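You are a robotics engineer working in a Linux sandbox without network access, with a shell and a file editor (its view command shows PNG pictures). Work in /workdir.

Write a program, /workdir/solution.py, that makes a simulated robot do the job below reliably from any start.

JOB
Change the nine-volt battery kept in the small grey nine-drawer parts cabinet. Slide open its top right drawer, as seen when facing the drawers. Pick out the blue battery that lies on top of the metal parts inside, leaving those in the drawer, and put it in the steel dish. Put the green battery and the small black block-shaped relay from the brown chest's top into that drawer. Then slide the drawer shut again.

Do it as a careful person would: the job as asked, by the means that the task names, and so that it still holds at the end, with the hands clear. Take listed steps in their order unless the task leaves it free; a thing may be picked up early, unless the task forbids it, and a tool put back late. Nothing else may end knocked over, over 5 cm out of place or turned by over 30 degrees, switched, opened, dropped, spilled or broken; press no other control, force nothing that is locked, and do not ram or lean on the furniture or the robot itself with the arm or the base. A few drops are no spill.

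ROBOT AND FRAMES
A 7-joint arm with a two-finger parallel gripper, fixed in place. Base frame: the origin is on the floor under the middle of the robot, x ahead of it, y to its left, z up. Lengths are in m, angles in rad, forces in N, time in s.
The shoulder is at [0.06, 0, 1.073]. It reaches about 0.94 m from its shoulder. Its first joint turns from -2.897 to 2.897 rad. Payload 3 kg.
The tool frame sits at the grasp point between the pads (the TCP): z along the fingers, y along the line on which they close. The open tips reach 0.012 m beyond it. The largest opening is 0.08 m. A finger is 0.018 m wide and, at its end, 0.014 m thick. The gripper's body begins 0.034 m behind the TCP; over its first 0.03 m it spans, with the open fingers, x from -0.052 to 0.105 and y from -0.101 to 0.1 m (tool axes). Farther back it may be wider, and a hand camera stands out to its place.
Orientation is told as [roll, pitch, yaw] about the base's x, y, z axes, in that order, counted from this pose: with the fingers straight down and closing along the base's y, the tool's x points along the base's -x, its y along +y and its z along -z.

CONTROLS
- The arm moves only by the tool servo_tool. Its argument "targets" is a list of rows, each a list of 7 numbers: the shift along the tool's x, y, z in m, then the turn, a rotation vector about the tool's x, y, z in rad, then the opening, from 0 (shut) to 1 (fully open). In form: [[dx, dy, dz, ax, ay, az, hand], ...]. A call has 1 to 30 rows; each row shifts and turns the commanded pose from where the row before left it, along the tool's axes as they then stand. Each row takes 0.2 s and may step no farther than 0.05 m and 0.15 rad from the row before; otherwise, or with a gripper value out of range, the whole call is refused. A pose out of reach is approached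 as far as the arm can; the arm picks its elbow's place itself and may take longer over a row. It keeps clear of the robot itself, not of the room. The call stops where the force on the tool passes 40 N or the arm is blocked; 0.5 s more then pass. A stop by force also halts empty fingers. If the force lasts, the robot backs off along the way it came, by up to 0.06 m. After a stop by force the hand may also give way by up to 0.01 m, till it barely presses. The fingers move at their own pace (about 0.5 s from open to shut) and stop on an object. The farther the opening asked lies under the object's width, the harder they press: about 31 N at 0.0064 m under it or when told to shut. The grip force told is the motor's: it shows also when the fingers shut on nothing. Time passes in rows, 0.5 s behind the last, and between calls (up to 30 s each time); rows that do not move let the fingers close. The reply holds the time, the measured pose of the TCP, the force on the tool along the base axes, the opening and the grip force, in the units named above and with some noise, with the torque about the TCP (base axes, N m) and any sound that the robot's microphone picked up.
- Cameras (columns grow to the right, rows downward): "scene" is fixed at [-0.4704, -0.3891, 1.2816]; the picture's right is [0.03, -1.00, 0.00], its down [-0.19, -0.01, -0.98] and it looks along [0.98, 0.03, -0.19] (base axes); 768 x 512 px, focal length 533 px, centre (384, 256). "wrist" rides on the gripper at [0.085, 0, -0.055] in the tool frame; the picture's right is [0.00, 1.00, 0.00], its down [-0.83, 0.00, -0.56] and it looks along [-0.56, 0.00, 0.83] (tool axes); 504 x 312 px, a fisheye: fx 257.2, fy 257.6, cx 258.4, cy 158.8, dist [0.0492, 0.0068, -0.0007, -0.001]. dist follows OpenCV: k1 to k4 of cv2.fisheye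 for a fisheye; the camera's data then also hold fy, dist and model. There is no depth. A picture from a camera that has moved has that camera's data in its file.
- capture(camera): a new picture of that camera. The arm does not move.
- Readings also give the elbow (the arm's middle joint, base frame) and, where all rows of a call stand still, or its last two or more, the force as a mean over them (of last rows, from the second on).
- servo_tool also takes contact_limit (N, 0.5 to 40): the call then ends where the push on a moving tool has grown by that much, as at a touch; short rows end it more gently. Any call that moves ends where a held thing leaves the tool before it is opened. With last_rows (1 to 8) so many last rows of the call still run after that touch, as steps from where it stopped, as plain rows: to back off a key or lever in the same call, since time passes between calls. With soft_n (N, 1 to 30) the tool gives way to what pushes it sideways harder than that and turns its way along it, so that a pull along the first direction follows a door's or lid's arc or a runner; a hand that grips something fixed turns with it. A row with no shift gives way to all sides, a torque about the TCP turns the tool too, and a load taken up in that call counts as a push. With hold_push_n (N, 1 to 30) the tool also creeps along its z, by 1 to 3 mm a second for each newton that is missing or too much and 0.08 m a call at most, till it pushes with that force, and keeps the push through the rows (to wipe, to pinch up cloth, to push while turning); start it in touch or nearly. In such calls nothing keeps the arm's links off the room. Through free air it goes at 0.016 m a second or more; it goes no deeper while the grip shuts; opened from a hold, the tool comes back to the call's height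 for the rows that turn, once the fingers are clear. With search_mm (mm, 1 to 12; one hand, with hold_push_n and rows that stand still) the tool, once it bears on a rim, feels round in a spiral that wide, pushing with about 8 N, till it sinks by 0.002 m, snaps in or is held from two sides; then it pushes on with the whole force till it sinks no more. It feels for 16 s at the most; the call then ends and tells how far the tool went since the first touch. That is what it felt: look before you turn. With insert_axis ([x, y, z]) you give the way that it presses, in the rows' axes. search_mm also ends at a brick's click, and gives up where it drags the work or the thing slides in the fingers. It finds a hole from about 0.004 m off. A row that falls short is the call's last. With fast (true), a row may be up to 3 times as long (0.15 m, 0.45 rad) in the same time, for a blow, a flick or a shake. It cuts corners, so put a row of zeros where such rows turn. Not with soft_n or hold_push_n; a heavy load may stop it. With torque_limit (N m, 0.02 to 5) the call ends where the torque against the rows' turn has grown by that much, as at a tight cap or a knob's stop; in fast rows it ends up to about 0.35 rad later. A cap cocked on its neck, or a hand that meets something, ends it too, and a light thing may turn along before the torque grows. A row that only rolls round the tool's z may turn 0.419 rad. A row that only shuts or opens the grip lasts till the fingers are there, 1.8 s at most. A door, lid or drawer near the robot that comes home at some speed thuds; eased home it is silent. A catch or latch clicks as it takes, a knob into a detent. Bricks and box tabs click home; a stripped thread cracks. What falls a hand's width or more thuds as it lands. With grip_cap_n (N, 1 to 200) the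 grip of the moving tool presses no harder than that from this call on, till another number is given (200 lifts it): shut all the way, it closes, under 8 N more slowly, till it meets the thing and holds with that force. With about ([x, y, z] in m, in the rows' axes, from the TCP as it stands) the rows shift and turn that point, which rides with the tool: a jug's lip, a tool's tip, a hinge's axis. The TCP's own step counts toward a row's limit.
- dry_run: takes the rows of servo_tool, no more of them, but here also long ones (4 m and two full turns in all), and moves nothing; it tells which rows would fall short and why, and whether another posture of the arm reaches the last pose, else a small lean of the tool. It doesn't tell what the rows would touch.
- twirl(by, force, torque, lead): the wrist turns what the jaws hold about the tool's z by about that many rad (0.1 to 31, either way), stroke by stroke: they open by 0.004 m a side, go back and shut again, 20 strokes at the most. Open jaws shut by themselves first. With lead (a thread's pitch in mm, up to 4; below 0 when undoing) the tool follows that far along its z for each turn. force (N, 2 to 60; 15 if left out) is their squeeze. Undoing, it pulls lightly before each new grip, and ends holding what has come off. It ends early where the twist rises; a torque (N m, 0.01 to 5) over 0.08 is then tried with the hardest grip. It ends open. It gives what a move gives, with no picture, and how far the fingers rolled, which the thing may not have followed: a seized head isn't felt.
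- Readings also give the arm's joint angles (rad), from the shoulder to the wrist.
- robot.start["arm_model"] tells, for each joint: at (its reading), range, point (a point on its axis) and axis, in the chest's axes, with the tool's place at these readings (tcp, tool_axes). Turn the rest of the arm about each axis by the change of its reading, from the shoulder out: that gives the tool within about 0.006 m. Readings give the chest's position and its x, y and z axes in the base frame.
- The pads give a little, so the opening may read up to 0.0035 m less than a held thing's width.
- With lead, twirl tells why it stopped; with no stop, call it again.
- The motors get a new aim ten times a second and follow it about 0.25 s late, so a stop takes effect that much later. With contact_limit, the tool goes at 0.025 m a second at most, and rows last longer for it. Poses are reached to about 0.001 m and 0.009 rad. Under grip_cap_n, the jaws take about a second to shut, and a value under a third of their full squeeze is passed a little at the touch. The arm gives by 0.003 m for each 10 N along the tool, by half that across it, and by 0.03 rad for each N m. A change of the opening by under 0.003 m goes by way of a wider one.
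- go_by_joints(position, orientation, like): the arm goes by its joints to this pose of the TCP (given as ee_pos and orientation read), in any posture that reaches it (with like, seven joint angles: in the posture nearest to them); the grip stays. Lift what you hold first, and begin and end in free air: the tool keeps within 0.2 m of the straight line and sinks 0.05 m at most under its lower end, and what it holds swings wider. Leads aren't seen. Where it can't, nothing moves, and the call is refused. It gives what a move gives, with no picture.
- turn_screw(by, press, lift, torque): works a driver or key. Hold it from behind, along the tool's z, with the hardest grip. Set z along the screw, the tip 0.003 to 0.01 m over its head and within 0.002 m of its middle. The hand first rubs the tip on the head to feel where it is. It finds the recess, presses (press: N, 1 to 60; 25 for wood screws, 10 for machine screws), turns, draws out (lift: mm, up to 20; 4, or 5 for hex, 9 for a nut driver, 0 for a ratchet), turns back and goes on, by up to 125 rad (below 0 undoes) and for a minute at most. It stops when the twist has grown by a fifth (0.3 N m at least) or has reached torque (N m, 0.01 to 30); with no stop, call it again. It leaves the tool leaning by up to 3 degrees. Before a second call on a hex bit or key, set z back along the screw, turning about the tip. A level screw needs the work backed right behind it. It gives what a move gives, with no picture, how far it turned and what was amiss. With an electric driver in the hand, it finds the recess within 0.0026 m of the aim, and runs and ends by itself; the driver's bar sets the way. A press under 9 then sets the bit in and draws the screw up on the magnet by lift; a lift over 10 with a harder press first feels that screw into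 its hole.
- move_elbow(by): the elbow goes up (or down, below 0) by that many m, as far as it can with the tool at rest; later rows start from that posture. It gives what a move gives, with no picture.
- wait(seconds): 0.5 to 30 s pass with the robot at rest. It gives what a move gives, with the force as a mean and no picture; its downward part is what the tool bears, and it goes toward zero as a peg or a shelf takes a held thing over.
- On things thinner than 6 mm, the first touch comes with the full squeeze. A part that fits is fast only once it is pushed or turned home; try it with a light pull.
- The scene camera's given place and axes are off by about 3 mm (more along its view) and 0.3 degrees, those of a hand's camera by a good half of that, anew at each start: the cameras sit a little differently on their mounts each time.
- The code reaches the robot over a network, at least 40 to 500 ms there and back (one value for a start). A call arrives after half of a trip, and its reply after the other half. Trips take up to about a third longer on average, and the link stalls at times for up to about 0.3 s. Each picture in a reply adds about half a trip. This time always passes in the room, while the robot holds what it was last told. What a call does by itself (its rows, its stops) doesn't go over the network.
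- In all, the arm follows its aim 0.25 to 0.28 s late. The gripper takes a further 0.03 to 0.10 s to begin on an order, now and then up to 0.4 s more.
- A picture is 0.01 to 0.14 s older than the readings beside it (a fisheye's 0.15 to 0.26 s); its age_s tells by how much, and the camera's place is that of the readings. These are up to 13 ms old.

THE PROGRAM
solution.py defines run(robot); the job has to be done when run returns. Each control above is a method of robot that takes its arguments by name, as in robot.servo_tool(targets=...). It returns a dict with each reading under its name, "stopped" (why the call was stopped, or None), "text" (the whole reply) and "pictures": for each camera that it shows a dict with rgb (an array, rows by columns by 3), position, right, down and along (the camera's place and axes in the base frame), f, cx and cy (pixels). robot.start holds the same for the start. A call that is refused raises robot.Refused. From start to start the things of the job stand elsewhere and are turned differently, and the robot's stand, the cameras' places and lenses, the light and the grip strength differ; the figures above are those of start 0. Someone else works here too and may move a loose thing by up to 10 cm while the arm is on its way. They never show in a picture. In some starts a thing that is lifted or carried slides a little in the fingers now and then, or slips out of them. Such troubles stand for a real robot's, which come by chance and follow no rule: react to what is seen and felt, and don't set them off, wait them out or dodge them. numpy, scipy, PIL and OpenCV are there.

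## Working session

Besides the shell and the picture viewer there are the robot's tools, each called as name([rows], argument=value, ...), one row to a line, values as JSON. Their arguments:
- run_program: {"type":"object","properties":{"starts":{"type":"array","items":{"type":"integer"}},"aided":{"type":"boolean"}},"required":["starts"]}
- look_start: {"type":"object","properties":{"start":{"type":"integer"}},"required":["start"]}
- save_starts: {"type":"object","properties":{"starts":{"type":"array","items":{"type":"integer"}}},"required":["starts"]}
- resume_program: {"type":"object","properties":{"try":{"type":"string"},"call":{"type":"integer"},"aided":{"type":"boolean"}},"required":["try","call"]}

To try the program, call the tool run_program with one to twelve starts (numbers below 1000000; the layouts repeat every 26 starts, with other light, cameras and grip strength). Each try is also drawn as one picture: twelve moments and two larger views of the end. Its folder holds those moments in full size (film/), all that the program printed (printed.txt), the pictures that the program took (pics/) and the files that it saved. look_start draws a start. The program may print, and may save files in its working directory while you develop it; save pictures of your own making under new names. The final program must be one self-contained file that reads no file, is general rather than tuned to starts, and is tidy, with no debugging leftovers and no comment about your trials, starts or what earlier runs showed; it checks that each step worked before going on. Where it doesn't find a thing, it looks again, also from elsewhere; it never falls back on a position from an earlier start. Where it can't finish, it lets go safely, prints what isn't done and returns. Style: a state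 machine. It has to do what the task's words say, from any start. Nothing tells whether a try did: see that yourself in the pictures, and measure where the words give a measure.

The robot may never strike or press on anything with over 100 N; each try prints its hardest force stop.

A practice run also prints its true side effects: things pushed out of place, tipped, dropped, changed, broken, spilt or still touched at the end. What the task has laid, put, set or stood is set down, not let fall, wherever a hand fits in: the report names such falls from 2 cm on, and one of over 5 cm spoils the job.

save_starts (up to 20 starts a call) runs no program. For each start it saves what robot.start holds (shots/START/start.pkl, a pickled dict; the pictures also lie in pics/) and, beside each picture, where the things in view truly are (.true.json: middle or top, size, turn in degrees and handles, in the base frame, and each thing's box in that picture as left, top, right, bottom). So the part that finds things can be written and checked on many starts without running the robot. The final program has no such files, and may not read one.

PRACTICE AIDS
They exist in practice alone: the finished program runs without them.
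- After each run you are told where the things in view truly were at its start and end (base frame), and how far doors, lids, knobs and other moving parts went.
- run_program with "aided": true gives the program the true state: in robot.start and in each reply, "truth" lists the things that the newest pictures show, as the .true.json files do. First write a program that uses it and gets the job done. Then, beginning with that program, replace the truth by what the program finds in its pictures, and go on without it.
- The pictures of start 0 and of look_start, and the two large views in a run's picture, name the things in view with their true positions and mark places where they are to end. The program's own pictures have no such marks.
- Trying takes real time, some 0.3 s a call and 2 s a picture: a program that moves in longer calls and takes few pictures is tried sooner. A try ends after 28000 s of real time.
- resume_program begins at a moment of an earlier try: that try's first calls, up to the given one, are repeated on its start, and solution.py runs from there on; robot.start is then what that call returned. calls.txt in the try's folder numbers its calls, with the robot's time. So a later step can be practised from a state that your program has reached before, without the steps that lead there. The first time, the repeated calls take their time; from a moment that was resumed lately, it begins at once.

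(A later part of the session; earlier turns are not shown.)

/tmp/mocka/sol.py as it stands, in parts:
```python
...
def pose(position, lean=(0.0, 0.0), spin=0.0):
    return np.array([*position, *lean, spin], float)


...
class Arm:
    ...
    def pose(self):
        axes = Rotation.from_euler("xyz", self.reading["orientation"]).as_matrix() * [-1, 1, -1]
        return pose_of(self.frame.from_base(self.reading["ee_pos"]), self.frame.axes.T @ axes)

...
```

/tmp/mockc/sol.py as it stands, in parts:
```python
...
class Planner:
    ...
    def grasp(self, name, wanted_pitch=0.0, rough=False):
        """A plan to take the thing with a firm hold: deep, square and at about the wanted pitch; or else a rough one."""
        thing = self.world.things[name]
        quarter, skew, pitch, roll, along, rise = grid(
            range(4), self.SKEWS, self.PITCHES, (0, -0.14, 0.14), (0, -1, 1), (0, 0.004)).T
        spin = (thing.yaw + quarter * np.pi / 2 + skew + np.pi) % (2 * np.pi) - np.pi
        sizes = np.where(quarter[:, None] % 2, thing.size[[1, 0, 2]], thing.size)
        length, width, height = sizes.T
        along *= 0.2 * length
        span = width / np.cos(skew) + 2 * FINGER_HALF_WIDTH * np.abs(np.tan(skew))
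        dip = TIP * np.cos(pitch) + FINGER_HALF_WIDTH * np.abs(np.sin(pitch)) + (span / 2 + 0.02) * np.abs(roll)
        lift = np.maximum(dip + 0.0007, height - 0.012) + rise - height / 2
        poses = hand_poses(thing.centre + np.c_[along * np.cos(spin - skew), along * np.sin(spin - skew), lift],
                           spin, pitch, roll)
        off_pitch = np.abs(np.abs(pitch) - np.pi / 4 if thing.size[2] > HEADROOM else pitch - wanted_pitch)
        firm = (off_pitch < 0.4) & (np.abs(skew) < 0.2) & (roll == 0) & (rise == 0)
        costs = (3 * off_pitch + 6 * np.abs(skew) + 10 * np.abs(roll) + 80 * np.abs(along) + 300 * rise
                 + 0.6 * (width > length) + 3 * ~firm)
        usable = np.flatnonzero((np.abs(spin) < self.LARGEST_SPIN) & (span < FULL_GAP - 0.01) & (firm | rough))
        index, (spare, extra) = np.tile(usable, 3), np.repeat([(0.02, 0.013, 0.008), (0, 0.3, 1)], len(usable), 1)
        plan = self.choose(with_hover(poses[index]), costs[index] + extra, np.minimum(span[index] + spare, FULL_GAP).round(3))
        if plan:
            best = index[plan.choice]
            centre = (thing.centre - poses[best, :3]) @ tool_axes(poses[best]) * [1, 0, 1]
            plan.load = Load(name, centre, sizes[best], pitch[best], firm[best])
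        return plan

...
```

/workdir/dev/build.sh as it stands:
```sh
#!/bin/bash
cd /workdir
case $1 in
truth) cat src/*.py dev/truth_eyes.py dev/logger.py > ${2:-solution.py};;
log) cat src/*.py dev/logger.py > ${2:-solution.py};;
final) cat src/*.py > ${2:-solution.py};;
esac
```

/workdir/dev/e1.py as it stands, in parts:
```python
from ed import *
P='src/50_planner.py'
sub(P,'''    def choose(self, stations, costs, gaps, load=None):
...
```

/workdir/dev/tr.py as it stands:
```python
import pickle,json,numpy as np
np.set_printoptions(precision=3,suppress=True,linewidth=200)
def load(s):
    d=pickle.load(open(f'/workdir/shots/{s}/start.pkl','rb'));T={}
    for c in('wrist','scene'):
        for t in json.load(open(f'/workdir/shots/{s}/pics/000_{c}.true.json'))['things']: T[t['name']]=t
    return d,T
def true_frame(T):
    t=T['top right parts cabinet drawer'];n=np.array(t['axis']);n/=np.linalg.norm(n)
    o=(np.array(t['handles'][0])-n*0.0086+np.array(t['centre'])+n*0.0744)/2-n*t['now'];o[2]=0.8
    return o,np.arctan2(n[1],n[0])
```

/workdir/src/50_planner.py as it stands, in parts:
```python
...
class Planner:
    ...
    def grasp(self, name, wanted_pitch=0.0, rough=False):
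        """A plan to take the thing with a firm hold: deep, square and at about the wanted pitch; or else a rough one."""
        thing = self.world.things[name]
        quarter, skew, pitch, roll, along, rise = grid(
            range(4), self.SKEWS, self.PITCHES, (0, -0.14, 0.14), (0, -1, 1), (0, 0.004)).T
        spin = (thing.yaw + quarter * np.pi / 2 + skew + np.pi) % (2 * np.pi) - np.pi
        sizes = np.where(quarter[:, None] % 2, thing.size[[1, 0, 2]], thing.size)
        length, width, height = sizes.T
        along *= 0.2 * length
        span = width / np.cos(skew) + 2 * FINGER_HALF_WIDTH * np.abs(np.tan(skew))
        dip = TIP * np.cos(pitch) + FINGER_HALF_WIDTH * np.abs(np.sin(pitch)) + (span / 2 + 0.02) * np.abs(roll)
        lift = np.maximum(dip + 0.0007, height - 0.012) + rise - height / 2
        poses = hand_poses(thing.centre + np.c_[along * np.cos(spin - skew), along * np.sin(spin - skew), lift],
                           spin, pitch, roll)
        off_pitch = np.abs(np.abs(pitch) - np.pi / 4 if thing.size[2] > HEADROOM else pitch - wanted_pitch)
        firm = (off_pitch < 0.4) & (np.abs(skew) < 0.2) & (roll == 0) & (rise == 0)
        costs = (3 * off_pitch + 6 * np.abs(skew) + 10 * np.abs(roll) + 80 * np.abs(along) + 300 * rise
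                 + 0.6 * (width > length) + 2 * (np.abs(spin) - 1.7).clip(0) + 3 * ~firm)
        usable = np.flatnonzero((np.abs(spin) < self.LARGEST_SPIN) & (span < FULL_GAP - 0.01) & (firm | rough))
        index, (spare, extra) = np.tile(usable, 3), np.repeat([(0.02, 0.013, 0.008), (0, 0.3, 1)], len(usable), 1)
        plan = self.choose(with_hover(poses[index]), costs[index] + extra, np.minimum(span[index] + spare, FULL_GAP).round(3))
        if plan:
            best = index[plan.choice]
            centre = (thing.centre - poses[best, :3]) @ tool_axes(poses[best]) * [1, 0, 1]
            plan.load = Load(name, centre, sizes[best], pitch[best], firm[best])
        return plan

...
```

```bash
cd /workdir && python3 - <<'E'
p='src/50_planner.py';s=open(p).read()
s=s.replace("lift = np.maximum(dip + 0.0007, height - 0.012)","lift = np.maximum(dip + 0.0016, height - 0.012)")
s=s.replace("""                 + 0.6 * (width > length) + 2 * (np.abs(spin) - 1.7).clip(0) + 3 * ~firm)""",
"""                 + 0.6 * (width > length) + 3 * ~firm
                 + 2 * (np.abs(spin) - 1.7).clip(0) + 0.15 * np.abs(spin - self.arm.pose[5]))""")
open(p,'w').write(s)
E
git -C /workdir status 2>/dev/null | head -2; sed -n 1,12p dev/mock.py | cut -c1-200; tail -15 dev/mock.py | cut -c1-220
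```

```text
"""kinematic mock of the robot for planner tests"""
import sys,os,time,io,contextlib
os.environ['OMP_NUM_THREADS']=os.environ['OPENBLAS_NUM_THREADS']='1'
from tr import *
tag=sys.argv[3] if len(sys.argv)>3 else 'a'
os.makedirs('/tmp/mock'+tag,exist_ok=True);os.system(f'/workdir/dev/build.sh truth /tmp/mock{tag}/sol.py');os.chdir('/tmp/mock'+tag);sys.path.insert(0,'.')
import sol;from sol import *
class Mock:
    class Refused(Exception):pass
    def __init__(s,n):
        d,T=load(n%26);s.start=d;s.K=Kinematics(d);s.F=Frame(*true_frame(T));s.q=s.K.rest.copy();s.gap=.08;s.dr=0;s.held=None;s.t=0;s.sl=9;s.el=9;s.notes=[]
        s.T={k:T[k] for k in['top right parts cabinet drawer','steel dish',*NAMES]}
                for k in NAMES:
                    t=s.T[k]
                    if np.linalg.norm(t['centre']-p)<.022:
                        s.held=k;s.rel=(t['centre']-p)@R;x=turn(np.radians(t['yaw'])*UP)[:,0]@R;s.relx=x;s.gap=t['size'][0 if abs(x[1])>.71 else 1]
                        s.notes.append('%s(l%.0f s%.0f w%.0f)'%(k[:3],np.degrees(np.linalg.norm(P[3:5])),np.degrees(P[5]),s.gap*1e3))
            elif g>0:
                if s.held and s.held[:4]=='blue': P=pose_of(c,A);s.notes.append('>(l%.0f s%.0f z%.0f)'%(np.degrees(np.linalg.norm(P[3:5])),np.degrees(P[5]),1e3*c[2]-12.5))
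                s.gap=g;s.held=None
            if stop:break
        p,R,_,_=s.K.forward(s.q[None])
        return {'stopped':stop,'text':str(stop or ''),'clock':round(s.t,1),'ee_pos':p[0],'orientation':Rotation.from_matrix(R[0]*[-1,1,-1]).as_euler('xyz'),'wrist_force':[0,0,0],'finger_gap':s.gap,'joint angles':s.q}
for n in range(int(sys.argv[1]),int(sys.argv[2])):
    m=Mock(n);t=time.time();b=io.StringIO();sol._log('START',n)
    with contextlib.redirect_stdout(b): sol.run(m)
    print(n,b.getvalue().replace('\n',' ')[:200],'t%.0f cpu%.0f sl%.2f el%.2f'%(m.t,time.time()-t,m.sl,m.el),*m.notes,flush=True)
```

```bash
cd /workdir/dev && (python3 mock.py 0 13 a > /tmp/ma.txt 2>&1 & python3 mock.py 13 26 b > /tmp/mb.txt 2>&1; wait); cat /tmp/ma.txt /tmp/mb.txt | cut -c1-170 | head -30; cd /workdir && dev/build.sh log
```

```text
0 Done.  t144 cpu4 sl0.33 el1.27 gre(l0 s-26 w26) tab35/-55 blu(l0 s0 w26) >(l0 s-15 z7) gre(l0 s0 w26) bla(l0 s89 w14)
1 Done.  t139 cpu5 sl0.66 el1.21 bla(l0 s20 w14) tab-35/55 blu(l0 s-0 w26) >(l0 s0 z7) gre(l0 s-24 w48) bla(l0 s-0 w14)
2 Done.  t144 cpu4 sl0.54 el1.27 bla(l20 s31 w14) tab40/-50 blu(l0 s-0 w26) >(l0 s-0 z7) gre(l10 s-59 w26) bla(l0 s-0 w14)
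3 Done.  t140 cpu6 sl0.42 el1.28 bla(l0 s53 w14) tab35/-55 blu(l0 s0 w26) >(l10 s0 z7) gre(l0 s67 w26) bla(l0 s0 w14)
4 Done.  t116 cpu4 sl0.44 el1.31 tab35/-55 blu(l0 s-0 w26) >(l0 s-0 z7) gre(l0 s4 w48) bla(l20 s-13 w28)
5 Done.  t145 cpu5 sl0.36 el1.19 gre(l20 s-15 w48) tab-40/50 blu(l0 s-0 w26) >(l0 s-15 z7) gre(l0 s90 w26) bla(l0 s-66 w14)
6 Done.  t166 cpu9 sl0.55 el1.27 gre(l0 s-20 w48) bla(l0 s2 w14) tab50/-40 blu(l0 s0 w26) >(l0 s0 z7) gre(l0 s90 w26) bla(l0 s0 w14)
7 Done.  t123 cpu6 sl0.48 el1.29 tab25/-65 blu(l20 s-0 w26) >(l30 s-0 z11) gre(l0 s-77 w26) bla(l0 s90 w14)
8 Done.  t191 cpu9 sl0.16 el1.25 gre(l20 s39 w26) tab-40/50 blu(l0 s-0 w26) >(l0 s-30 z7) gre(l0 s10 w26) bla(l22 s-19 w28) bla(l0 s81 w14)
9 Done.  t122 cpu4 sl0.32 el1.26 tab40/-50 blu(l0 s0 w26) >(l0 s-45 z7) gre(l10 s-50 w26) bla(l0 s69 w14)
10 Done.  t117 cpu5 sl0.49 el1.24 tab-40/50 blu(l10 s0 w26) >(l10 s0 z7) gre(l0 s-47 w26) bla(l0 s48 w14)
11 Done.  t158 cpu5 sl0.48 el1.28 gre(l0 s-8 w48) bla(l0 s-23 w14) tab-40/50 blu(l0 s0 w26) >(l0 s0 z7) gre(l0 s0 w48) bla(l0 s0 w14)
12 Done.  t142 cpu5 sl0.52 el1.11 bla(l20 s9 w14) tab50/-40 blu(l0 s0 w26) >(l0 s-30 z7) gre(l10 s-36 w26) bla(l0 s0 w14)
13 Done.  t117 cpu7 sl0.51 el1.29 tab50/-40 blu(l0 s0 w26) >(l29 s-30 z17) gre(l0 s56 w26) bla(l0 s-4 w28)
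14 Done.  t114 cpu4 sl0.48 el1.32 tab55/-35 blu(l0 s0 w26) >(l0 s0 z7) gre(l0 s-9 w26) bla(l0 s-13 w14)
15 Done.  t119 cpu5 sl0.40 el1.29 tab50/-40 blu(l10 s-0 w26) >(l20 s0 z7) gre(l0 s56 w26) bla(l0 s39 w14)
16 Done.  t138 cpu4 sl0.57 el1.29 bla(l0 s-39 w14) tab40/-50 blu(l0 s0 w26) >(l0 s0 z7) gre(l0 s-19 w26) bla(l10 s30 w14)
17 Done.  t141 cpu5 sl0.12 el1.32 gre(l20 s34 w48) tab-35/55 blu(l0 s-0 w26) >(l0 s-0 z7) gre(l0 s100 w26) bla(l0 s-11 w28)
18 Done.  t117 cpu6 sl0.53 el1.28 tab40/-50 blu(l10 s0 w26) >(l10 s0 z7) gre(l0 s25 w26) bla(l20 s14 w14)
19 Done.  t142 cpu5 sl0.74 el1.20 gre(l10 s20 w48) tab-40/50 blu(l0 s0 w26) >(l0 s0 z7) gre(l0 s90 w26) bla(l0 s85 w14)
20 Done.  t117 cpu5 sl0.59 el1.27 tab45/-45 blu(l0 s0 w26) >(l0 s0 z7) gre(l10 s-43 w48) bla(l0 s4 w28)
21 Done.  t138 cpu6 sl0.58 el1.25 gre(l10 s4 w26) tab45/-45 blu(l20 s0 w26) >(l20 s0 z7) gre(l0 s0 w26) bla(l20 s-1 w14)
22 Done.  t139 cpu4 sl0.56 el1.28 bla(l0 s-30 w28) tab50/-40 blu(l0 s0 w26) >(l0 s0 z7) gre(l0 s-60 w26) bla(l0 s0 w28)
23 Done.  t119 cpu4 sl0.70 el1.17 tab45/-45 blu(l0 s0 w26) >(l0 s-30 z7) gre(l20 s13 w48) bla(l0 s-42 w28)
24 Done.  t141 cpu4 sl0.38 el1.29 bla(l0 s18 w14) tab35/-55 blu(l0 s-0 w26) >(l0 s0 z7) gre(l10 s21 w26) bla(l0 s0 w14)
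25 Done.  t120 cpu7 sl0.62 el1.24 tab-40/50 blu(l0 s0 w26) >(l29 s-30 z17) gre(l0 s62 w26) bla(l10 s-15 w28)
```

run_program(starts=[52,53,54,55,56,57,58,59,60,61,62,63], aided=true)

```text
start 52: the program ran to its end; ended at 216 s after 96 calls; force stops 0; side effects: none; picture: runs/012_start52/film.png
truly, at the start (base frame, m): top right parts cabinet drawer middle [0.414, -0.696, 1.032], slid to 0.0 (shut 0.0, open 0.125); blue nine-volt battery middle [0.4, -0.683, 1.067], turned 135.0 degrees; steel dish middle [0.62, -0.322, 0.82], turned 33.0 degrees; green nine-volt battery middle [0.31, -0.557, 0.808], turned -71.0 degrees; black relay middle [0.327, -0.306, 0.808], turned 44.0 degrees
truly, at the end (base frame, m): top right parts cabinet drawer middle [0.414, -0.696, 1.032], slid to -0.0 (shut 0.0, open 0.125); blue nine-volt battery middle [0.62, -0.32, 0.812], turned 120.0 degrees; steel dish middle [0.62, -0.322, 0.82], turned 34.0 degrees; black relay middle [0.384, -0.678, 1.066], turned 135.0 degrees; small green circuit board middle [0.509, -0.283, 0.806], turned -150.0 degrees; middle left parts cabinet drawer middle [0.597, -0.513, 0.935], slid to 0.0 (shut 0.0, open 0.125); top left parts cabinet drawer middle [0.597, -0.513, 1.032], slid to 0.0 (shut 0.0, open 0.125); blue screwdriver middle [0.792, -0.085, 0.812], turned 150.0 degrees; bottom left parts cabinet drawer middle [0.597, -0.513, 0.838], slid to 0.0 (shut 0.0, open 0.125); black electrolytic capacitor middle [0.598, -0.514, 0.827], turned 135.0 degrees; top brown chest drawer middle [0.533, -0.307, 0.642], slid to 0.0 (shut 0.0, open 0.343); middle middle parts cabinet drawer middle [0.506, -0.605, 0.935], slid to 0.0 (shut 0.0, open 0.125); top middle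 parts cabinet drawer middle [0.506, -0.605, 1.032], slid to 0.0 (shut 0.0, open 0.125); bottom middle parts cabinet drawer middle [0.506, -0.605, 0.838], slid to 0.0 (shut 0.0, open 0.125)
truly, parts that move: top right parts cabinet drawer slides from 0 (shut) to 125 (open) mm: 0 at the start, 0 to 122.1 on the way, -0 at the end; top middle parts cabinet drawer slides from 0 (shut) to 125 (open) mm: 0 at the start, 0 to 0 on the way, 0 at the end; top left parts cabinet drawer slides from 0 (shut) to 125 (open) mm: 0 at the start, 0 to 0 on the way, 0 at the end; middle middle parts cabinet drawer slides from 0 (shut) to 125 (open) mm: 0 at the start, 0 to 0 on the way, 0 at the end; middle right parts cabinet drawer slides from 0 (shut) to 125 (open) mm: 0 at the start, 0 to 0 on the way, 0 at the end; middle left parts cabinet drawer slides from 0 (shut) to 125 (open) mm: 0 at the start, 0 to 0 on the way, 0 at the end; bottom right parts cabinet drawer slides from 0 (shut) to 125 (open) mm: 0 at the start, 0 to 0 on the way, 0 at the end; bottom middle parts cabinet drawer slides from 0 (shut) to 125 (open) mm: 0 at the start, 0 to 0 on the way, 0 at the end
Done.

start 53: the program ran to its end; ended at 199 s after 94 calls; force stops 0; side effects: none; picture: runs/012_start53/film.png
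truly, at the start (base frame, m): top right parts cabinet drawer middle [0.413, 0.697, 1.032], slid to 0.0 (shut 0.0, open 0.125); blue nine-volt battery middle [0.4, 0.683, 1.067], turned -135.0 degrees; steel dish middle [0.078, 0.598, 0.82], turned -43.0 degrees; green nine-volt battery middle [0.182, 0.524, 0.808], turned 111.0 degrees; top right parts cabinet drawer inside top [0.414, 0.698, 1.006], turned -45.0 degrees; black relay middle [0.281, 0.566, 0.808], turned 65.0 degrees
truly, at the end (base frame, m): blue nine-volt battery middle [0.078, 0.596, 0.812], turned -136.0 degrees; steel dish middle [0.079, 0.597, 0.82], turned -43.0 degrees; small green circuit board middle [0.0, 0.792, 0.806], turned -60.0 degrees; middle left parts cabinet drawer middle [0.23, 0.88, 0.935], slid to 0.0 (shut 0.0, open 0.125); blue electrolytic capacitor middle [0.231, 0.881, 1.019], turned -105.0 degrees; top left parts cabinet drawer middle [0.23, 0.88, 1.032], slid to 0.0 (shut 0.0, open 0.125); middle middle parts cabinet drawer middle [0.322, 0.789, 0.935], slid to 0.0 (shut 0.0, open 0.125); green ring choke middle [0.323, 0.79, 0.915], turned -115.0 degrees; top middle parts cabinet drawer middle [0.322, 0.789, 1.032], slid to 0.0 (shut 0.0, open 0.125); bottom left parts cabinet drawer middle [0.23, 0.88, 0.838], slid to 0.0 (shut 0.0, open 0.125); black electrolytic capacitor middle [0.231, 0.881, 0.827], turned -135.0 degrees; bottom middle parts cabinet drawer middle [0.322, 0.789, 0.838], slid to 0.0 (shut 0.0, open 0.125); middle right parts cabinet drawer middle [0.413, 0.697, 0.935], slid to 0.0 (shut 0.0, open 0.125); top brown chest drawer middle [0.024, 0.816, 0.642], slid to 0.0 (shut 0.0, open 0.343); bottom right parts cabinet drawer middle [0.413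, 0.697, 0.838], slid to 0.0 (shut 0.0, open 0.125); yellow film capacitor middle [0.414, 0.698, 0.819], turned -125.0 degrees
truly, parts that move: top right parts cabinet drawer slides from 0 (shut) to 125 (open) mm: 0 at the start, 0 to 122.3 on the way, -0 at the end; top middle parts cabinet drawer slides from 0 (shut) to 125 (open) mm: 0 at the start, 0 to 0 on the way, 0 at the end; top left parts cabinet drawer slides from 0 (shut) to 125 (open) mm: 0 at the start, 0 to 0 on the way, 0 at the end; middle middle parts cabinet drawer slides from 0 (shut) to 125 (open) mm: 0 at the start, 0 to 0 on the way, 0 at the end; middle right parts cabinet drawer slides from 0 (shut) to 125 (open) mm: 0 at the start, 0 to 0 on the way, 0 at the end; middle left parts cabinet drawer slides from 0 (shut) to 125 (open) mm: 0 at the start, 0 to 0 on the way, 0 at the end; bottom right parts cabinet drawer slides from 0 (shut) to 125 (open) mm: 0 at the start, 0 to 0 on the way, 0 at the end; bottom middle parts cabinet drawer slides from 0 (shut) to 125 (open) mm: 0 at the start, 0 to 0 on the way, 0 at the end
Done.

start 54: the program ran to its end; ended at 201 s after 89 calls; force stops 0; side effects: none; picture: runs/012_start54/film.png
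truly, at the start (base frame, m): top right parts cabinet drawer middle [0.835, -0.149, 1.032], slid to 0.0 (shut 0.0, open 0.125); blue nine-volt battery middle [0.816, -0.15, 1.067], turned 180.0 degrees; steel dish middle [0.544, 0.059, 0.82], turned -140.0 degrees; green nine-volt battery middle [0.547, -0.12, 0.808], turned 121.0 degrees; black relay middle [0.712, -0.154, 0.808], turned -149.0 degrees
truly, at the end (base frame, m): top right parts cabinet drawer middle [0.835, -0.149, 1.032], slid to -0.0 (shut 0.0, open 0.125); blue nine-volt battery middle [0.54, 0.061, 0.812], turned 179.0 degrees; steel dish middle [0.544, 0.059, 0.82], turned -140.0 degrees; black relay middle [0.802, -0.157, 1.066], turned 90.0 degrees; small green circuit board middle [0.61, 0.21, 0.806], turned -105.0 degrees; middle left parts cabinet drawer middle [0.835, 0.109, 0.935], slid to 0.0 (shut 0.0, open 0.125); top left parts cabinet drawer middle [0.835, 0.109, 1.032], slid to 0.0 (shut 0.0, open 0.125); middle middle parts cabinet drawer middle [0.835, -0.02, 0.935], slid to 0.0 (shut 0.0, open 0.125); green ring choke middle [0.836, -0.02, 0.915], turned -160.0 degrees; top middle parts cabinet drawer middle [0.835, -0.02, 1.032], slid to 0.0 (shut 0.0, open 0.125); bottom left parts cabinet drawer middle [0.835, 0.109, 0.838], slid to 0.0 (shut 0.0, open 0.125); black electrolytic capacitor middle [0.836, 0.109, 0.827], turned 180.0 degrees; bottom middle parts cabinet drawer middle [0.835, -0.02, 0.838], slid to 0.0 (shut 0.0, open 0.125); middle right parts cabinet drawer middle [0.835, -0.149, 0.935], slid to 0.0 (shut 0.0, open 0.125); finned heat sink middle [0.835, -0.15, 1.021], turned -180.0 degrees; top brown chest drawer middle [0.644, 0.21, 0.642], slid to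 0.0 (shut 0.0, open 0.343)
truly, parts that move: top right parts cabinet drawer slides from 0 (shut) to 125 (open) mm: 0 at the start, 0 to 123.8 on the way, -0 at the end; top middle parts cabinet drawer slides from 0 (shut) to 125 (open) mm: 0 at the start, 0 to 0 on the way, 0 at the end; top left parts cabinet drawer slides from 0 (shut) to 125 (open) mm: 0 at the start, 0 to 0 on the way, 0 at the end; middle middle parts cabinet drawer slides from 0 (shut) to 125 (open) mm: 0 at the start, 0 to 0 on the way, 0 at the end; middle right parts cabinet drawer slides from 0 (shut) to 125 (open) mm: 0 at the start, 0 to 0 on the way, 0 at the end; middle left parts cabinet drawer slides from 0 (shut) to 125 (open) mm: 0 at the start, 0 to 0 on the way, 0 at the end; bottom right parts cabinet drawer slides from 0 (shut) to 125 (open) mm: 0 at the start, 0 to 0 on the way, 0 at the end; bottom middle parts cabinet drawer slides from 0 (shut) to 125 (open) mm: 0 at the start, 0 to 0 on the way, 0 at the end
Done.

start 55: the program ran to its end; ended at 212 s after 94 calls; force stops 0; side effects: none; picture: runs/012_start55/film.png
truly, at the start (base frame, m): top right parts cabinet drawer middle [0.414, -0.696, 1.032], slid to 0.0 (shut 0.0, open 0.125); blue nine-volt battery middle [0.4, -0.683, 1.067], turned 135.0 degrees; steel dish middle [0.429, -0.476, 0.82], turned -59.0 degrees; green nine-volt battery middle [0.285, -0.373, 0.808], turned -158.0 degrees; black relay middle [0.246, -0.61, 0.808], turned -172.0 degrees
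truly, at the end (base frame, m): top right parts cabinet drawer middle [0.414, -0.696, 1.032], slid to -0.0 (shut 0.0, open 0.125); blue nine-volt battery middle [0.426, -0.473, 0.812], turned 135.0 degrees; steel dish middle [0.429, -0.476, 0.82], turned -59.0 degrees; green nine-volt battery middle [0.424, -0.729, 1.067], turned 134.0 degrees; top right parts cabinet drawer inside top [0.415, -0.697, 1.006], turned -135.0 degrees; black relay middle [0.387, -0.677, 1.066], turned 135.0 degrees; middle middle parts cabinet drawer middle [0.506, -0.605, 0.935], slid to 0.0 (shut 0.0, open 0.125); green ring choke middle [0.507, -0.606, 0.915], turned 155.0 degrees; top middle parts cabinet drawer middle [0.506, -0.605, 1.032], slid to 0.0 (shut 0.0, open 0.125); middle left parts cabinet drawer middle [0.597, -0.513, 0.935], slid to 0.0 (shut 0.0, open 0.125); bottom middle parts cabinet drawer middle [0.506, -0.605, 0.838], slid to 0.0 (shut 0.0, open 0.125); bottom left parts cabinet drawer middle [0.597, -0.513, 0.838], slid to 0.0 (shut 0.0, open 0.125); black electrolytic capacitor middle [0.598, -0.514, 0.827], turned 135.0 degrees; small green circuit board middle [0.509, -0.283, 0.806], turned -150.0 degrees; middle right parts cabinet drawer middle [0.414, -0.696, 0.935], slid to 0.0 (shut 0.0, open 0.125); finned heat sink middle [0.414, -0.696, 1.021], turned 135.0 degrees
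truly, parts that move: top right parts cabinet drawer slides from 0 (shut) to 125 (open) mm: 0 at the start, 0 to 121.7 on the way, -0 at the end; top middle parts cabinet drawer slides from 0 (shut) to 125 (open) mm: 0 at the start, 0 to 0 on the way, 0 at the end; top left parts cabinet drawer slides from 0 (shut) to 125 (open) mm: 0 at the start, 0 to 0 on the way, 0 at the end; middle middle parts cabinet drawer slides from 0 (shut) to 125 (open) mm: 0 at the start, 0 to 0 on the way, 0 at the end; middle right parts cabinet drawer slides from 0 (shut) to 125 (open) mm: 0 at the start, 0 to 0 on the way, 0 at the end; middle left parts cabinet drawer slides from 0 (shut) to 125 (open) mm: 0 at the start, 0 to 0 on the way, 0 at the end; bottom right parts cabinet drawer slides from 0 (shut) to 125 (open) mm: 0 at the start, 0 to 0 on the way, 0 at the end; bottom middle parts cabinet drawer slides from 0 (shut) to 125 (open) mm: 0 at the start, 0 to 0 on the way, 0 at the end
Done.

start 56: the program ran to its end; ended at 185 s after 79 calls; force stops 0; side effects: none; picture: runs/012_start56/film.png
truly, at the start (base frame, m): top right parts cabinet drawer middle [0.414, -0.696, 1.032], slid to 0.0 (shut 0.0, open 0.125); blue nine-volt battery middle [0.4, -0.683, 1.067], turned 135.0 degrees; steel dish middle [0.356, -0.328, 0.82], turned -158.0 degrees; green nine-volt battery middle [0.407, -0.431, 0.808], turned -131.0 degrees; black relay middle [0.346, -0.484, 0.808], turned 32.0 degrees
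truly, at the end (base frame, m): top right parts cabinet drawer middle [0.414, -0.696, 1.032], slid to -0.0 (shut 0.0, open 0.125); blue nine-volt battery middle [0.35, -0.326, 0.812], turned 136.0 degrees; steel dish middle [0.356, -0.328, 0.82], turned -158.0 degrees; black relay middle [0.382, -0.674, 1.066], turned 45.0 degrees; small green circuit board middle [0.509, -0.283, 0.806], turned -150.0 degrees; middle left parts cabinet drawer middle [0.597, -0.513, 0.935], slid to 0.0 (shut 0.0, open 0.125); top left parts cabinet drawer middle [0.597, -0.513, 1.032], slid to 0.0 (shut 0.0, open 0.125); middle middle parts cabinet drawer middle [0.506, -0.605, 0.935], slid to 0.0 (shut 0.0, open 0.125); green ring choke middle [0.507, -0.606, 0.915], turned 155.0 degrees; top middle parts cabinet drawer middle [0.506, -0.605, 1.032], slid to 0.0 (shut 0.0, open 0.125); bottom left parts cabinet drawer middle [0.597, -0.513, 0.838], slid to 0.0 (shut 0.0, open 0.125); black electrolytic capacitor middle [0.598, -0.514, 0.827], turned 135.0 degrees; bottom middle parts cabinet drawer middle [0.506, -0.605, 0.838], slid to 0.0 (shut 0.0, open 0.125); middle right parts cabinet drawer middle [0.414, -0.696, 0.935], slid to 0.0 (shut 0.0, open 0.125); finned heat sink middle [0.413, -0.696, 1.021], turned 135.0 degrees; top brown chest drawer middle [0.533, -0.307, 0.642], slid to 0.0 (shut 0.0, open 0.343)
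truly, parts that move: top right parts cabinet drawer slides from 0 (shut) to 125 (open) mm: 0 at the start, 0 to 122.1 on the way, -0 at the end; top middle parts cabinet drawer slides from 0 (shut) to 125 (open) mm: 0 at the start, 0 to 0 on the way, 0 at the end; top left parts cabinet drawer slides from 0 (shut) to 125 (open) mm: 0 at the start, 0 to 0 on the way, 0 at the end; middle middle parts cabinet drawer slides from 0 (shut) to 125 (open) mm: 0 at the start, 0 to 0 on the way, 0 at the end; middle right parts cabinet drawer slides from 0 (shut) to 125 (open) mm: 0 at the start, 0 to 0 on the way, 0 at the end; middle left parts cabinet drawer slides from 0 (shut) to 125 (open) mm: 0 at the start, 0 to 0 on the way, 0 at the end; bottom right parts cabinet drawer slides from 0 (shut) to 125 (open) mm: 0 at the start, 0 to 0 on the way, 0 at the end; bottom middle parts cabinet drawer slides from 0 (shut) to 125 (open) mm: 0 at the start, 0 to 0 on the way, 0 at the end
Done.

start 57: the program ran to its end; ended at 243 s after 108 calls; force stops 0; side effects: none; picture: runs/012_start57/film.png
truly, at the start (base frame, m): top right parts cabinet drawer middle [0.484, 0.697, 1.032], slid to 0.0 (shut 0.0, open 0.125); blue nine-volt battery middle [0.478, 0.69, 1.067], turned -135.0 degrees; steel dish middle [0.233, 0.602, 0.82], turned 25.0 degrees; green nine-volt battery middle [0.334, 0.661, 0.808], turned -60.0 degrees; black relay middle [0.265, 0.49, 0.808], turned 159.0 degrees
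truly, at the end (base frame, m): top right parts cabinet drawer middle [0.484, 0.697, 1.032], slid to -0.0 (shut 0.0, open 0.125); blue nine-volt battery middle [0.231, 0.601, 0.812], turned -149.0 degrees; steel dish middle [0.233, 0.602, 0.82], turned 26.0 degrees; green nine-volt battery middle [0.488, 0.711, 1.067], turned -134.0 degrees; black relay middle [0.464, 0.666, 1.066], turned -135.0 degrees; middle right parts cabinet drawer middle [0.484, 0.697, 0.935], slid to 0.0 (shut 0.0, open 0.125); middle middle parts cabinet drawer middle [0.392, 0.788, 0.935], slid to 0.0 (shut 0.0, open 0.125); finned heat sink middle [0.491, 0.704, 1.021], turned -135.0 degrees; top middle parts cabinet drawer middle [0.392, 0.788, 1.032], slid to 0.0 (shut 0.0, open 0.125); green ring choke middle [0.394, 0.789, 0.915], turned -115.0 degrees; aluminium power unit middle [0.491, 0.704, 1.047], turned -45.0 degrees; bottom right parts cabinet drawer middle [0.484, 0.697, 0.838], slid to 0.0 (shut 0.0, open 0.125); bottom middle parts cabinet drawer middle [0.392, 0.788, 0.838], slid to 0.0 (shut 0.0, open 0.125); yellow film capacitor middle [0.485, 0.698, 0.819], turned -125.0 degrees; middle left parts cabinet drawer middle [0.301, 0.88, 0.935], slid to 0.0 (shut 0.0, open 0.125); small green circuit board middle [0.071, 0.792, 0.806], turned -60.0 degrees
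truly, parts that move: top right parts cabinet drawer slides from 0 (shut) to 125 (open) mm: 0 at the start, 0 to 124.2 on the way, -0 at the end; top middle parts cabinet drawer slides from 0 (shut) to 125 (open) mm: 0 at the start, 0 to 0 on the way, 0 at the end; top left parts cabinet drawer slides from 0 (shut) to 125 (open) mm: 0 at the start, 0 to 0 on the way, 0 at the end; middle middle parts cabinet drawer slides from 0 (shut) to 125 (open) mm: 0 at the start, 0 to 0 on the way, 0 at the end; middle right parts cabinet drawer slides from 0 (shut) to 125 (open) mm: 0 at the start, 0 to 0 on the way, 0 at the end; middle left parts cabinet drawer slides from 0 (shut) to 125 (open) mm: 0 at the start, 0 to 0 on the way, 0 at the end; bottom right parts cabinet drawer slides from 0 (shut) to 125 (open) mm: 0 at the start, 0 to 0 on the way, 0 at the end; bottom middle parts cabinet drawer slides from 0 (shut) to 125 (open) mm: 0 at the start, 0 to 0 on the way, 0 at the end
The green battery slipped out of the fingers.
Done.

start 58: the program ran to its end; ended at 37 s after 35 calls; force stops 0; side effects: none; picture: runs/012_start58/film.png
truly, at the start (base frame, m): top right parts cabinet drawer middle [0.099, 0.785, 1.032], slid to 0.0 (shut 0.0, open 0.125); blue nine-volt battery middle [0.1, 0.773, 1.067], turned -90.0 degrees; steel dish middle [0.1, 0.491, 0.82], turned 28.0 degrees; green nine-volt battery middle [0.172, 0.605, 0.808], turned -20.0 degrees; black relay middle [0.058, 0.62, 0.808], turned 92.0 degrees
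truly, at the end (base frame, m): top right parts cabinet drawer middle [0.099, 0.785, 1.032], slid to 0.0 (shut 0.0, open 0.125); blue nine-volt battery middle [0.1, 0.773, 1.067], turned -90.0 degrees; steel dish middle [0.1, 0.491, 0.82], turned 28.0 degrees; green nine-volt battery middle [0.172, 0.605, 0.808], turned -20.0 degrees; black relay middle [0.058, 0.62, 0.808], turned 92.0 degrees; top middle parts cabinet drawer middle [-0.03, 0.785, 1.032], slid to 0.0 (shut 0.0, open 0.125); aluminium power unit middle [0.1, 0.792, 1.047], turned 0.0 degrees; finned heat sink middle [0.1, 0.792, 1.021], turned -90.0 degrees; top left parts cabinet drawer middle [-0.159, 0.785, 1.032], slid to 0.0 (shut 0.0, open 0.125); blue electrolytic capacitor middle [-0.159, 0.786, 1.019], turned -60.0 degrees; middle middle parts cabinet drawer middle [-0.03, 0.785, 0.935], slid to 0.0 (shut 0.0, open 0.125); middle right parts cabinet drawer middle [0.099, 0.785, 0.935], slid to 0.0 (shut 0.0, open 0.125); green ring choke middle [-0.03, 0.786, 0.915], turned -70.0 degrees; middle left parts cabinet drawer middle [-0.159, 0.785, 0.935], slid to 0.0 (shut 0.0, open 0.125); bottom middle parts cabinet drawer middle [-0.03, 0.785, 0.838], slid to 0.0 (shut 0.0, open 0.125)
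truly, parts that move: top right parts cabinet drawer slides from 0 (shut) to 125 (open) mm: 0 at the start, 0 to 0 on the way, 0 at the end; top middle parts cabinet drawer slides from 0 (shut) to 125 (open) mm: 0 at the start, 0 to 0 on the way, 0 at the end; top left parts cabinet drawer slides from 0 (shut) to 125 (open) mm: 0 at the start, 0 to 0 on the way, 0 at the end; middle middle parts cabinet drawer slides from 0 (shut) to 125 (open) mm: 0 at the start, 0 to 0 on the way, 0 at the end; middle left parts cabinet drawer slides from 0 (shut) to 125 (open) mm: 0 at the start, 0 to 0 on the way, 0 at the end; middle right parts cabinet drawer slides from 0 (shut) to 125 (open) mm: 0 at the start, 0 to 0 on the way, 0 at the end; bottom middle parts cabinet drawer slides from 0 (shut) to 125 (open) mm: 0 at the start, 0 to 0 on the way, 0 at the end; bottom right parts cabinet drawer slides from 0 (shut) to 125 (open) mm: 0 at the start, 0 to 0 on the way, 0 at the end
Setback: the arm was stopped on its way.
Setback: the arm was stopped on its way.
Setback: the arm was stopped on its way.
Setback: the arm was stopped on its way.
Setback: the arm was stopped on its way.
Setback: the arm was stopped on its way.
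Setback: the arm was stopped on its way.
Setback: the arm was stopped on its way.
Not done: the blue battery isn't in the dish; the green battery isn't in the drawer; the relay isn't in the drawer.

start 59: the program ran to its end; ended at 187 s after 82 calls; force stops 0; side effects: none; picture: runs/012_start59/film.png
truly, at the start (base frame, m): top right parts cabinet drawer middle [0.343, -0.767, 1.032], slid to 0.0 (shut 0.0, open 0.125); blue nine-volt battery middle [0.325, -0.759, 1.067], turned 135.0 degrees; steel dish middle [0.266, -0.605, 0.82], turned 57.0 degrees; green nine-volt battery middle [0.378, -0.437, 0.808], turned -122.0 degrees; top right parts cabinet drawer inside top [0.344, -0.768, 1.006], turned -135.0 degrees; black relay middle [0.126, -0.549, 0.808], turned -135.0 degrees
truly, at the end (base frame, m): top right parts cabinet drawer middle [0.343, -0.767, 1.032], slid to -0.0 (shut 0.0, open 0.125); blue nine-volt battery middle [0.273, -0.611, 0.812], turned 134.0 degrees; steel dish middle [0.266, -0.604, 0.82], turned 56.0 degrees; green nine-volt battery middle [0.361, -0.769, 1.067], turned -44.0 degrees; black relay middle [0.311, -0.743, 1.066], turned -136.0 degrees; middle right parts cabinet drawer middle [0.343, -0.767, 0.935], slid to 0.0 (shut 0.0, open 0.125); finned heat sink middle [0.338, -0.772, 1.021], turned 135.0 degrees; aluminium power unit middle [0.338, -0.772, 1.047], turned -135.0 degrees; middle middle parts cabinet drawer middle [0.435, -0.675, 0.935], slid to 0.0 (shut 0.0, open 0.125); top middle parts cabinet drawer middle [0.435, -0.675, 1.032], slid to 0.0 (shut 0.0, open 0.125); green ring choke middle [0.436, -0.676, 0.915], turned 155.0 degrees; bottom right parts cabinet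 drawer middle [0.343, -0.767, 0.838], slid to 0.0 (shut 0.0, open 0.125); bottom middle parts cabinet drawer middle [0.435, -0.675, 0.838], slid to 0.0 (shut 0.0, open 0.125); yellow film capacitor middle [0.344, -0.768, 0.819], turned 145.0 degrees; middle left parts cabinet drawer middle [0.526, -0.584, 0.935], slid to 0.0 (shut 0.0, open 0.125); small green circuit board middle [0.438, -0.354, 0.806], turned -150.0 degrees
truly, parts that move: top right parts cabinet drawer slides from 0 (shut) to 125 (open) mm: 0 at the start, 0 to 123.2 on the way, -0 at the end; top middle parts cabinet drawer slides from 0 (shut) to 125 (open) mm: 0 at the start, 0 to 0 on the way, 0 at the end; top left parts cabinet drawer slides from 0 (shut) to 125 (open) mm: 0 at the start, 0 to 0 on the way, 0 at the end; middle middle parts cabinet drawer slides from 0 (shut) to 125 (open) mm: 0 at the start, 0 to 0 on the way, 0 at the end; middle right parts cabinet drawer slides from 0 (shut) to 125 (open) mm: 0 at the start, 0 to 0 on the way, 0 at the end; middle left parts cabinet drawer slides from 0 (shut) to 125 (open) mm: 0 at the start, 0 to 0 on the way, 0 at the end; bottom right parts cabinet drawer slides from 0 (shut) to 125 (open) mm: 0 at the start, 0 to 0 on the way, 0 at the end; bottom middle parts cabinet drawer slides from 0 (shut) to 125 (open) mm: 0 at the start, 0 to 0 on the way, 0 at the end
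Done.

start 60: the program ran to its end; ended at 262 s after 113 calls; force stops 0; side effects: none; picture: runs/012_start60/film.png
truly, at the start (base frame, m): top right parts cabinet drawer middle [0.413, 0.485, 1.032], slid to 0.0 (shut 0.0, open 0.125); blue nine-volt battery middle [0.409, 0.48, 1.067], turned -135.0 degrees; steel dish middle [0.071, 0.688, 0.82], turned -73.0 degrees; green nine-volt battery middle [0.23, 0.444, 0.808], turned 94.0 degrees; top right parts cabinet drawer inside top [0.414, 0.486, 1.006], turned -45.0 degrees; black relay middle [0.205, 0.496, 0.808], turned -74.0 degrees; top middle parts cabinet drawer middle [0.322, 0.576, 1.032], slid to 0.0 (shut 0.0, open 0.125); top left parts cabinet drawer middle [0.23, 0.668, 1.032], slid to 0.0 (shut 0.0, open 0.125); blue electrolytic capacitor middle [0.231, 0.669, 1.019], turned -105.0 degrees; aluminium power unit middle [0.423, 0.494, 1.047], turned -45.0 degrees; finned heat sink middle [0.423, 0.494, 1.021], turned -135.0 degrees
truly, at the end (base frame, m): top right parts cabinet drawer middle [0.413, 0.485, 1.032], slid to -0.0 (shut 0.0, open 0.125); blue nine-volt battery middle [0.065, 0.689, 0.812], turned -165.0 degrees; steel dish middle [0.071, 0.689, 0.82], turned -73.0 degrees; green nine-volt battery middle [0.418, 0.501, 1.067], turned 45.0 degrees; top right parts cabinet drawer inside top [0.414, 0.486, 1.006], turned -45.0 degrees; black relay middle [0.395, 0.455, 1.066], turned -135.0 degrees; small green circuit board middle [0.0, 0.58, 0.806], turned -60.0 degrees; middle left parts cabinet drawer middle [0.23, 0.668, 0.935], slid to 0.0 (shut 0.0, open 0.125); bottom left parts cabinet drawer middle [0.23, 0.668, 0.838], slid to 0.0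 (shut 0.0, open 0.125); black electrolytic capacitor middle [0.231, 0.669, 0.827], turned -135.0 degrees; middle middle parts cabinet drawer middle [0.322, 0.576, 0.935], slid to 0.0 (shut 0.0, open 0.125); top middle parts cabinet drawer middle [0.322, 0.576, 1.032], slid to 0.0 (shut 0.0, open 0.125); bottom middle parts cabinet drawer middle [0.322, 0.576, 0.838], slid to 0.0 (shut 0.0, open 0.125); top brown chest drawer middle [0.024, 0.604, 0.642], slid to 0.0 (shut 0.0, open 0.343); middle right parts cabinet drawer middle [0.413, 0.485, 0.935], slid to 0.0 (shut 0.0, open 0.125); finned heat sink middle [0.423, 0.493, 1.021], turned -135.0 degrees
truly, parts that move: top right parts cabinet drawer slides from 0 (shut) to 125 (open) mm: 0 at the start, 0 to 122.8 on the way, -0 at the end; top middle parts cabinet drawer slides from 0 (shut) to 125 (open) mm: 0 at the start, 0 to 0 on the way, 0 at the end; top left parts cabinet drawer slides from 0 (shut) to 125 (open) mm: 0 at the start, 0 to 0 on the way, 0 at the end; middle middle parts cabinet drawer slides from 0 (shut) to 125 (open) mm: 0 at the start, 0 to 0 on the way, 0 at the end; middle right parts cabinet drawer slides from 0 (shut) to 125 (open) mm: 0 at the start, 0 to 0 on the way, 0 at the end; middle left parts cabinet drawer slides from 0 (shut) to 125 (open) mm: 0 at the start, 0 to 0 on the way, 0 at the end; bottom right parts cabinet drawer slides from 0 (shut) to 125 (open) mm: 0 at the start, 0 to 0 on the way, 0 at the end; bottom middle parts cabinet drawer slides from 0 (shut) to 125 (open) mm: 0 at the start, 0 to 0 on the way, 0 at the end
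Done.

start 61: the program ran to its end; ended at 249 s after 112 calls; force stops 0; side effects: none; picture: runs/012_start61/film.png
truly, at the start (base frame, m): top right parts cabinet drawer middle [0.696, 0.414, 1.032], slid to 0.0 (shut 0.0, open 0.125); blue nine-volt battery middle [0.683, 0.4, 1.067], turned -135.0 degrees; steel dish middle [0.348, 0.601, 0.82], turned -72.0 degrees; green nine-volt battery middle [0.472, 0.36, 0.808], turned -5.0 degrees; black relay middle [0.422, 0.272, 0.808], turned -66.0 degrees
truly, at the end (base frame, m): top right parts cabinet drawer middle [0.696, 0.414, 1.032], slid to -0.0 (shut 0.0, open 0.125); blue nine-volt battery middle [0.342, 0.596, 0.812], turned -164.0 degrees; steel dish middle [0.348, 0.6, 0.82], turned -71.0 degrees; green nine-volt battery middle [0.699, 0.429, 1.067], turned 45.0 degrees; black relay middle [0.674, 0.381, 1.066], turned -150.0 degrees; small green circuit board middle [0.283, 0.509, 0.806], turned -60.0 degrees; middle left parts cabinet drawer middle [0.513, 0.597, 0.935], slid to 0.0 (shut 0.0, open 0.125); top left parts cabinet drawer middle [0.513, 0.597, 1.032], slid to 0.0 (shut 0.0, open 0.125); bottom left parts cabinet drawer middle [0.513, 0.597, 0.838], slid to 0.0 (shut 0.0, open 0.125); black electrolytic capacitor middle [0.514, 0.598, 0.827], turned -135.0 degrees; middle middle parts cabinet drawer middle [0.605, 0.506, 0.935], slid to 0.0 (shut 0.0, open 0.125); green ring choke middle [0.606, 0.507, 0.915], turned -115.0 degrees; top middle parts cabinet drawer middle [0.605, 0.506, 1.032], slid to 0.0 (shut 0.0, open 0.125); bottom middle parts cabinet drawer middle [0.605, 0.506, 0.838], slid to 0.0 (shut 0.0, open 0.125); top brown chest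 drawer middle [0.307, 0.533, 0.642], slid to 0.0 (shut 0.0, open 0.343); middle right parts cabinet drawer middle [0.696, 0.414, 0.935], slid to 0.0 (shut 0.0, open 0.125)
truly, parts that move: top right parts cabinet drawer slides from 0 (shut) to 125 (open) mm: 0 at the start, 0 to 124.3 on the way, -0 at the end; top middle parts cabinet drawer slides from 0 (shut) to 125 (open) mm: 0 at the start, 0 to 0 on the way, 0 at the end; top left parts cabinet drawer slides from 0 (shut) to 125 (open) mm: 0 at the start, 0 to 0 on the way, 0 at the end; middle middle parts cabinet drawer slides from 0 (shut) to 125 (open) mm: 0 at the start, 0 to 0 on the way, 0 at the end; middle right parts cabinet drawer slides from 0 (shut) to 125 (open) mm: 0 at the start, 0 to 0 on the way, 0 at the end; middle left parts cabinet drawer slides from 0 (shut) to 125 (open) mm: 0 at the start, 0 to 0 on the way, 0 at the end; bottom right parts cabinet drawer slides from 0 (shut) to 125 (open) mm: 0 at the start, 0 to 0 on the way, 0 at the end; bottom middle parts cabinet drawer slides from 0 (shut) to 125 (open) mm: 0 at the start, 0 to 0 on the way, 0 at the end
The green battery slipped out of the fingers.
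The green battery slipped out of the fingers.
Done.

start 62: the program ran to its end; ended at 167 s after 79 calls; force stops 0; side effects: none; picture: runs/012_start62/film.png
truly, at the start (base frame, m): top right parts cabinet drawer middle [0.484, 0.626, 1.032], slid to 0.0 (shut 0.0, open 0.125); blue nine-volt battery middle [0.471, 0.613, 1.067], turned -135.0 degrees; steel dish middle [0.22, 0.692, 0.82], turned 49.0 degrees; green nine-volt battery middle [0.223, 0.522, 0.808], turned -2.0 degrees; top right parts cabinet drawer inside top [0.485, 0.627, 1.006], turned -45.0 degrees; black relay middle [0.335, 0.371, 0.808], turned -87.0 degrees
truly, at the end (base frame, m): blue nine-volt battery middle [0.215, 0.689, 0.812], turned -134.0 degrees; steel dish middle [0.219, 0.692, 0.82], turned 48.0 degrees; middle middle parts cabinet drawer middle [0.392, 0.718, 0.935], slid to 0.0 (shut 0.0, open 0.125); green ring choke middle [0.394, 0.719, 0.915], turned -115.0 degrees; top middle parts cabinet drawer middle [0.392, 0.718, 1.032], slid to 0.0 (shut 0.0, open 0.125); middle left parts cabinet drawer middle [0.301, 0.809, 0.935], slid to 0.0 (shut 0.0, open 0.125); top left parts cabinet drawer middle [0.301, 0.809, 1.032], slid to 0.0 (shut 0.0, open 0.125); bottom middle parts cabinet drawer middle [0.392, 0.718, 0.838], slid to 0.0 (shut 0.0, open 0.125); bottom left parts cabinet drawer middle [0.301, 0.809, 0.838], slid to 0.0 (shut 0.0, open 0.125); black electrolytic capacitor middle [0.302, 0.81, 0.827], turned -135.0 degrees; small green circuit board middle [0.071, 0.721, 0.806], turned -60.0 degrees; middle right parts cabinet drawer middle [0.484, 0.626, 0.935], slid to 0.0 (shut 0.0, open 0.125); bottom right parts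 cabinet drawer middle [0.484, 0.626, 0.838], slid to 0.0 (shut 0.0, open 0.125); yellow film capacitor middle [0.485, 0.627, 0.819], turned -125.0 degrees; top brown chest drawer middle [0.095, 0.746, 0.642], slid to 0.0 (shut 0.0, open 0.343)
truly, parts that move: top right parts cabinet drawer slides from 0 (shut) to 125 (open) mm: 0 at the start, 0 to 124.8 on the way, -0 at the end; top middle parts cabinet drawer slides from 0 (shut) to 125 (open) mm: 0 at the start, 0 to 0 on the way, 0 at the end; top left parts cabinet drawer slides from 0 (shut) to 125 (open) mm: 0 at the start, 0 to 0 on the way, 0 at the end; middle middle parts cabinet drawer slides from 0 (shut) to 125 (open) mm: 0 at the start, 0 to 0 on the way, 0 at the end; middle right parts cabinet drawer slides from 0 (shut) to 125 (open) mm: 0 at the start, 0 to 0 on the way, 0 at the end; middle left parts cabinet drawer slides from 0 (shut) to 125 (open) mm: 0 at the start, 0 to 0 on the way, 0 at the end; bottom right parts cabinet drawer slides from 0 (shut) to 125 (open) mm: 0 at the start, 0 to 0 on the way, 0 at the end; bottom middle parts cabinet drawer slides from 0 (shut) to 125 (open) mm: 0 at the start, 0 to 0 on the way, 0 at the end
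Done.

start 63: the program ran to its end; ended at 243 s after 113 calls; force stops 0; side effects: none; picture: runs/012_start63/film.png
truly, at the start (base frame, m): top right parts cabinet drawer middle [0.484, 0.626, 1.032], slid to 0.0 (shut 0.0, open 0.125); blue nine-volt battery middle [0.471, 0.613, 1.067], turned -135.0 degrees; steel dish middle [0.214, 0.614, 0.82], turned 48.0 degrees; green nine-volt battery middle [0.326, 0.561, 0.808], turned -53.0 degrees; black relay middle [0.377, 0.487, 0.808], turned -158.0 degrees
truly, at the end (base frame, m): blue nine-volt battery middle [0.129, 0.613, 0.812], turned -136.0 degrees; steel dish middle [0.131, 0.616, 0.82], turned 49.0 degrees; small green circuit board middle [0.071, 0.721, 0.806], turned -60.0 degrees; middle left parts cabinet drawer middle [0.301, 0.809, 0.935], slid to 0.0 (shut 0.0, open 0.125); blue electrolytic capacitor middle [0.302, 0.81, 1.019], turned -105.0 degrees; top left parts cabinet drawer middle [0.301, 0.809, 1.032], slid to 0.0 (shut 0.0, open 0.125); middle middle parts cabinet drawer middle [0.392, 0.718, 0.935], slid to 0.0 (shut 0.0, open 0.125); green ring choke middle [0.394, 0.719, 0.915], turned -115.0 degrees; top middle parts cabinet drawer middle [0.392, 0.718, 1.032], slid to 0.0 (shut 0.0, open 0.125); bottom left parts cabinet drawer middle [0.301, 0.809, 0.838], slid to 0.0 (shut 0.0, open 0.125); black electrolytic capacitor middle [0.302, 0.81, 0.827], turned -135.0 degrees; bottom middle parts cabinet drawer middle [0.392, 0.718, 0.838], slid to 0.0 (shut 0.0, open 0.125); middle right parts cabinet drawer middle [0.484, 0.626, 0.935], slid to 0.0 (shut 0.0, open 0.125); top brown chest drawer middle [0.095, 0.746, 0.642], slid to 0.0 (shut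 0.0, open 0.343); bottom right parts cabinet drawer middle [0.484, 0.626, 0.838], slid to 0.0 (shut 0.0, open 0.125)
truly, parts that move: top right parts cabinet drawer slides from 0 (shut) to 125 (open) mm: 0 at the start, 0 to 123.9 on the way, -0 at the end; top middle parts cabinet drawer slides from 0 (shut) to 125 (open) mm: 0 at the start, 0 to 0 on the way, 0 at the end; top left parts cabinet drawer slides from 0 (shut) to 125 (open) mm: 0 at the start, 0 to 0 on the way, 0 at the end; middle middle parts cabinet drawer slides from 0 (shut) to 125 (open) mm: 0 at the start, 0 to 0 on the way, 0 at the end; middle right parts cabinet drawer slides from 0 (shut) to 125 (open) mm: 0 at the start, 0 to 0 on the way, 0 at the end; middle left parts cabinet drawer slides from 0 (shut) to 125 (open) mm: 0 at the start, 0 to 0 on the way, 0 at the end; bottom right parts cabinet drawer slides from 0 (shut) to 125 (open) mm: 0 at the start, 0 to 0 on the way, 0 at the end; bottom middle parts cabinet drawer slides from 0 (shut) to 125 (open) mm: 0 at the start, 0 to 0 on the way, 0 at the end
Done.
```

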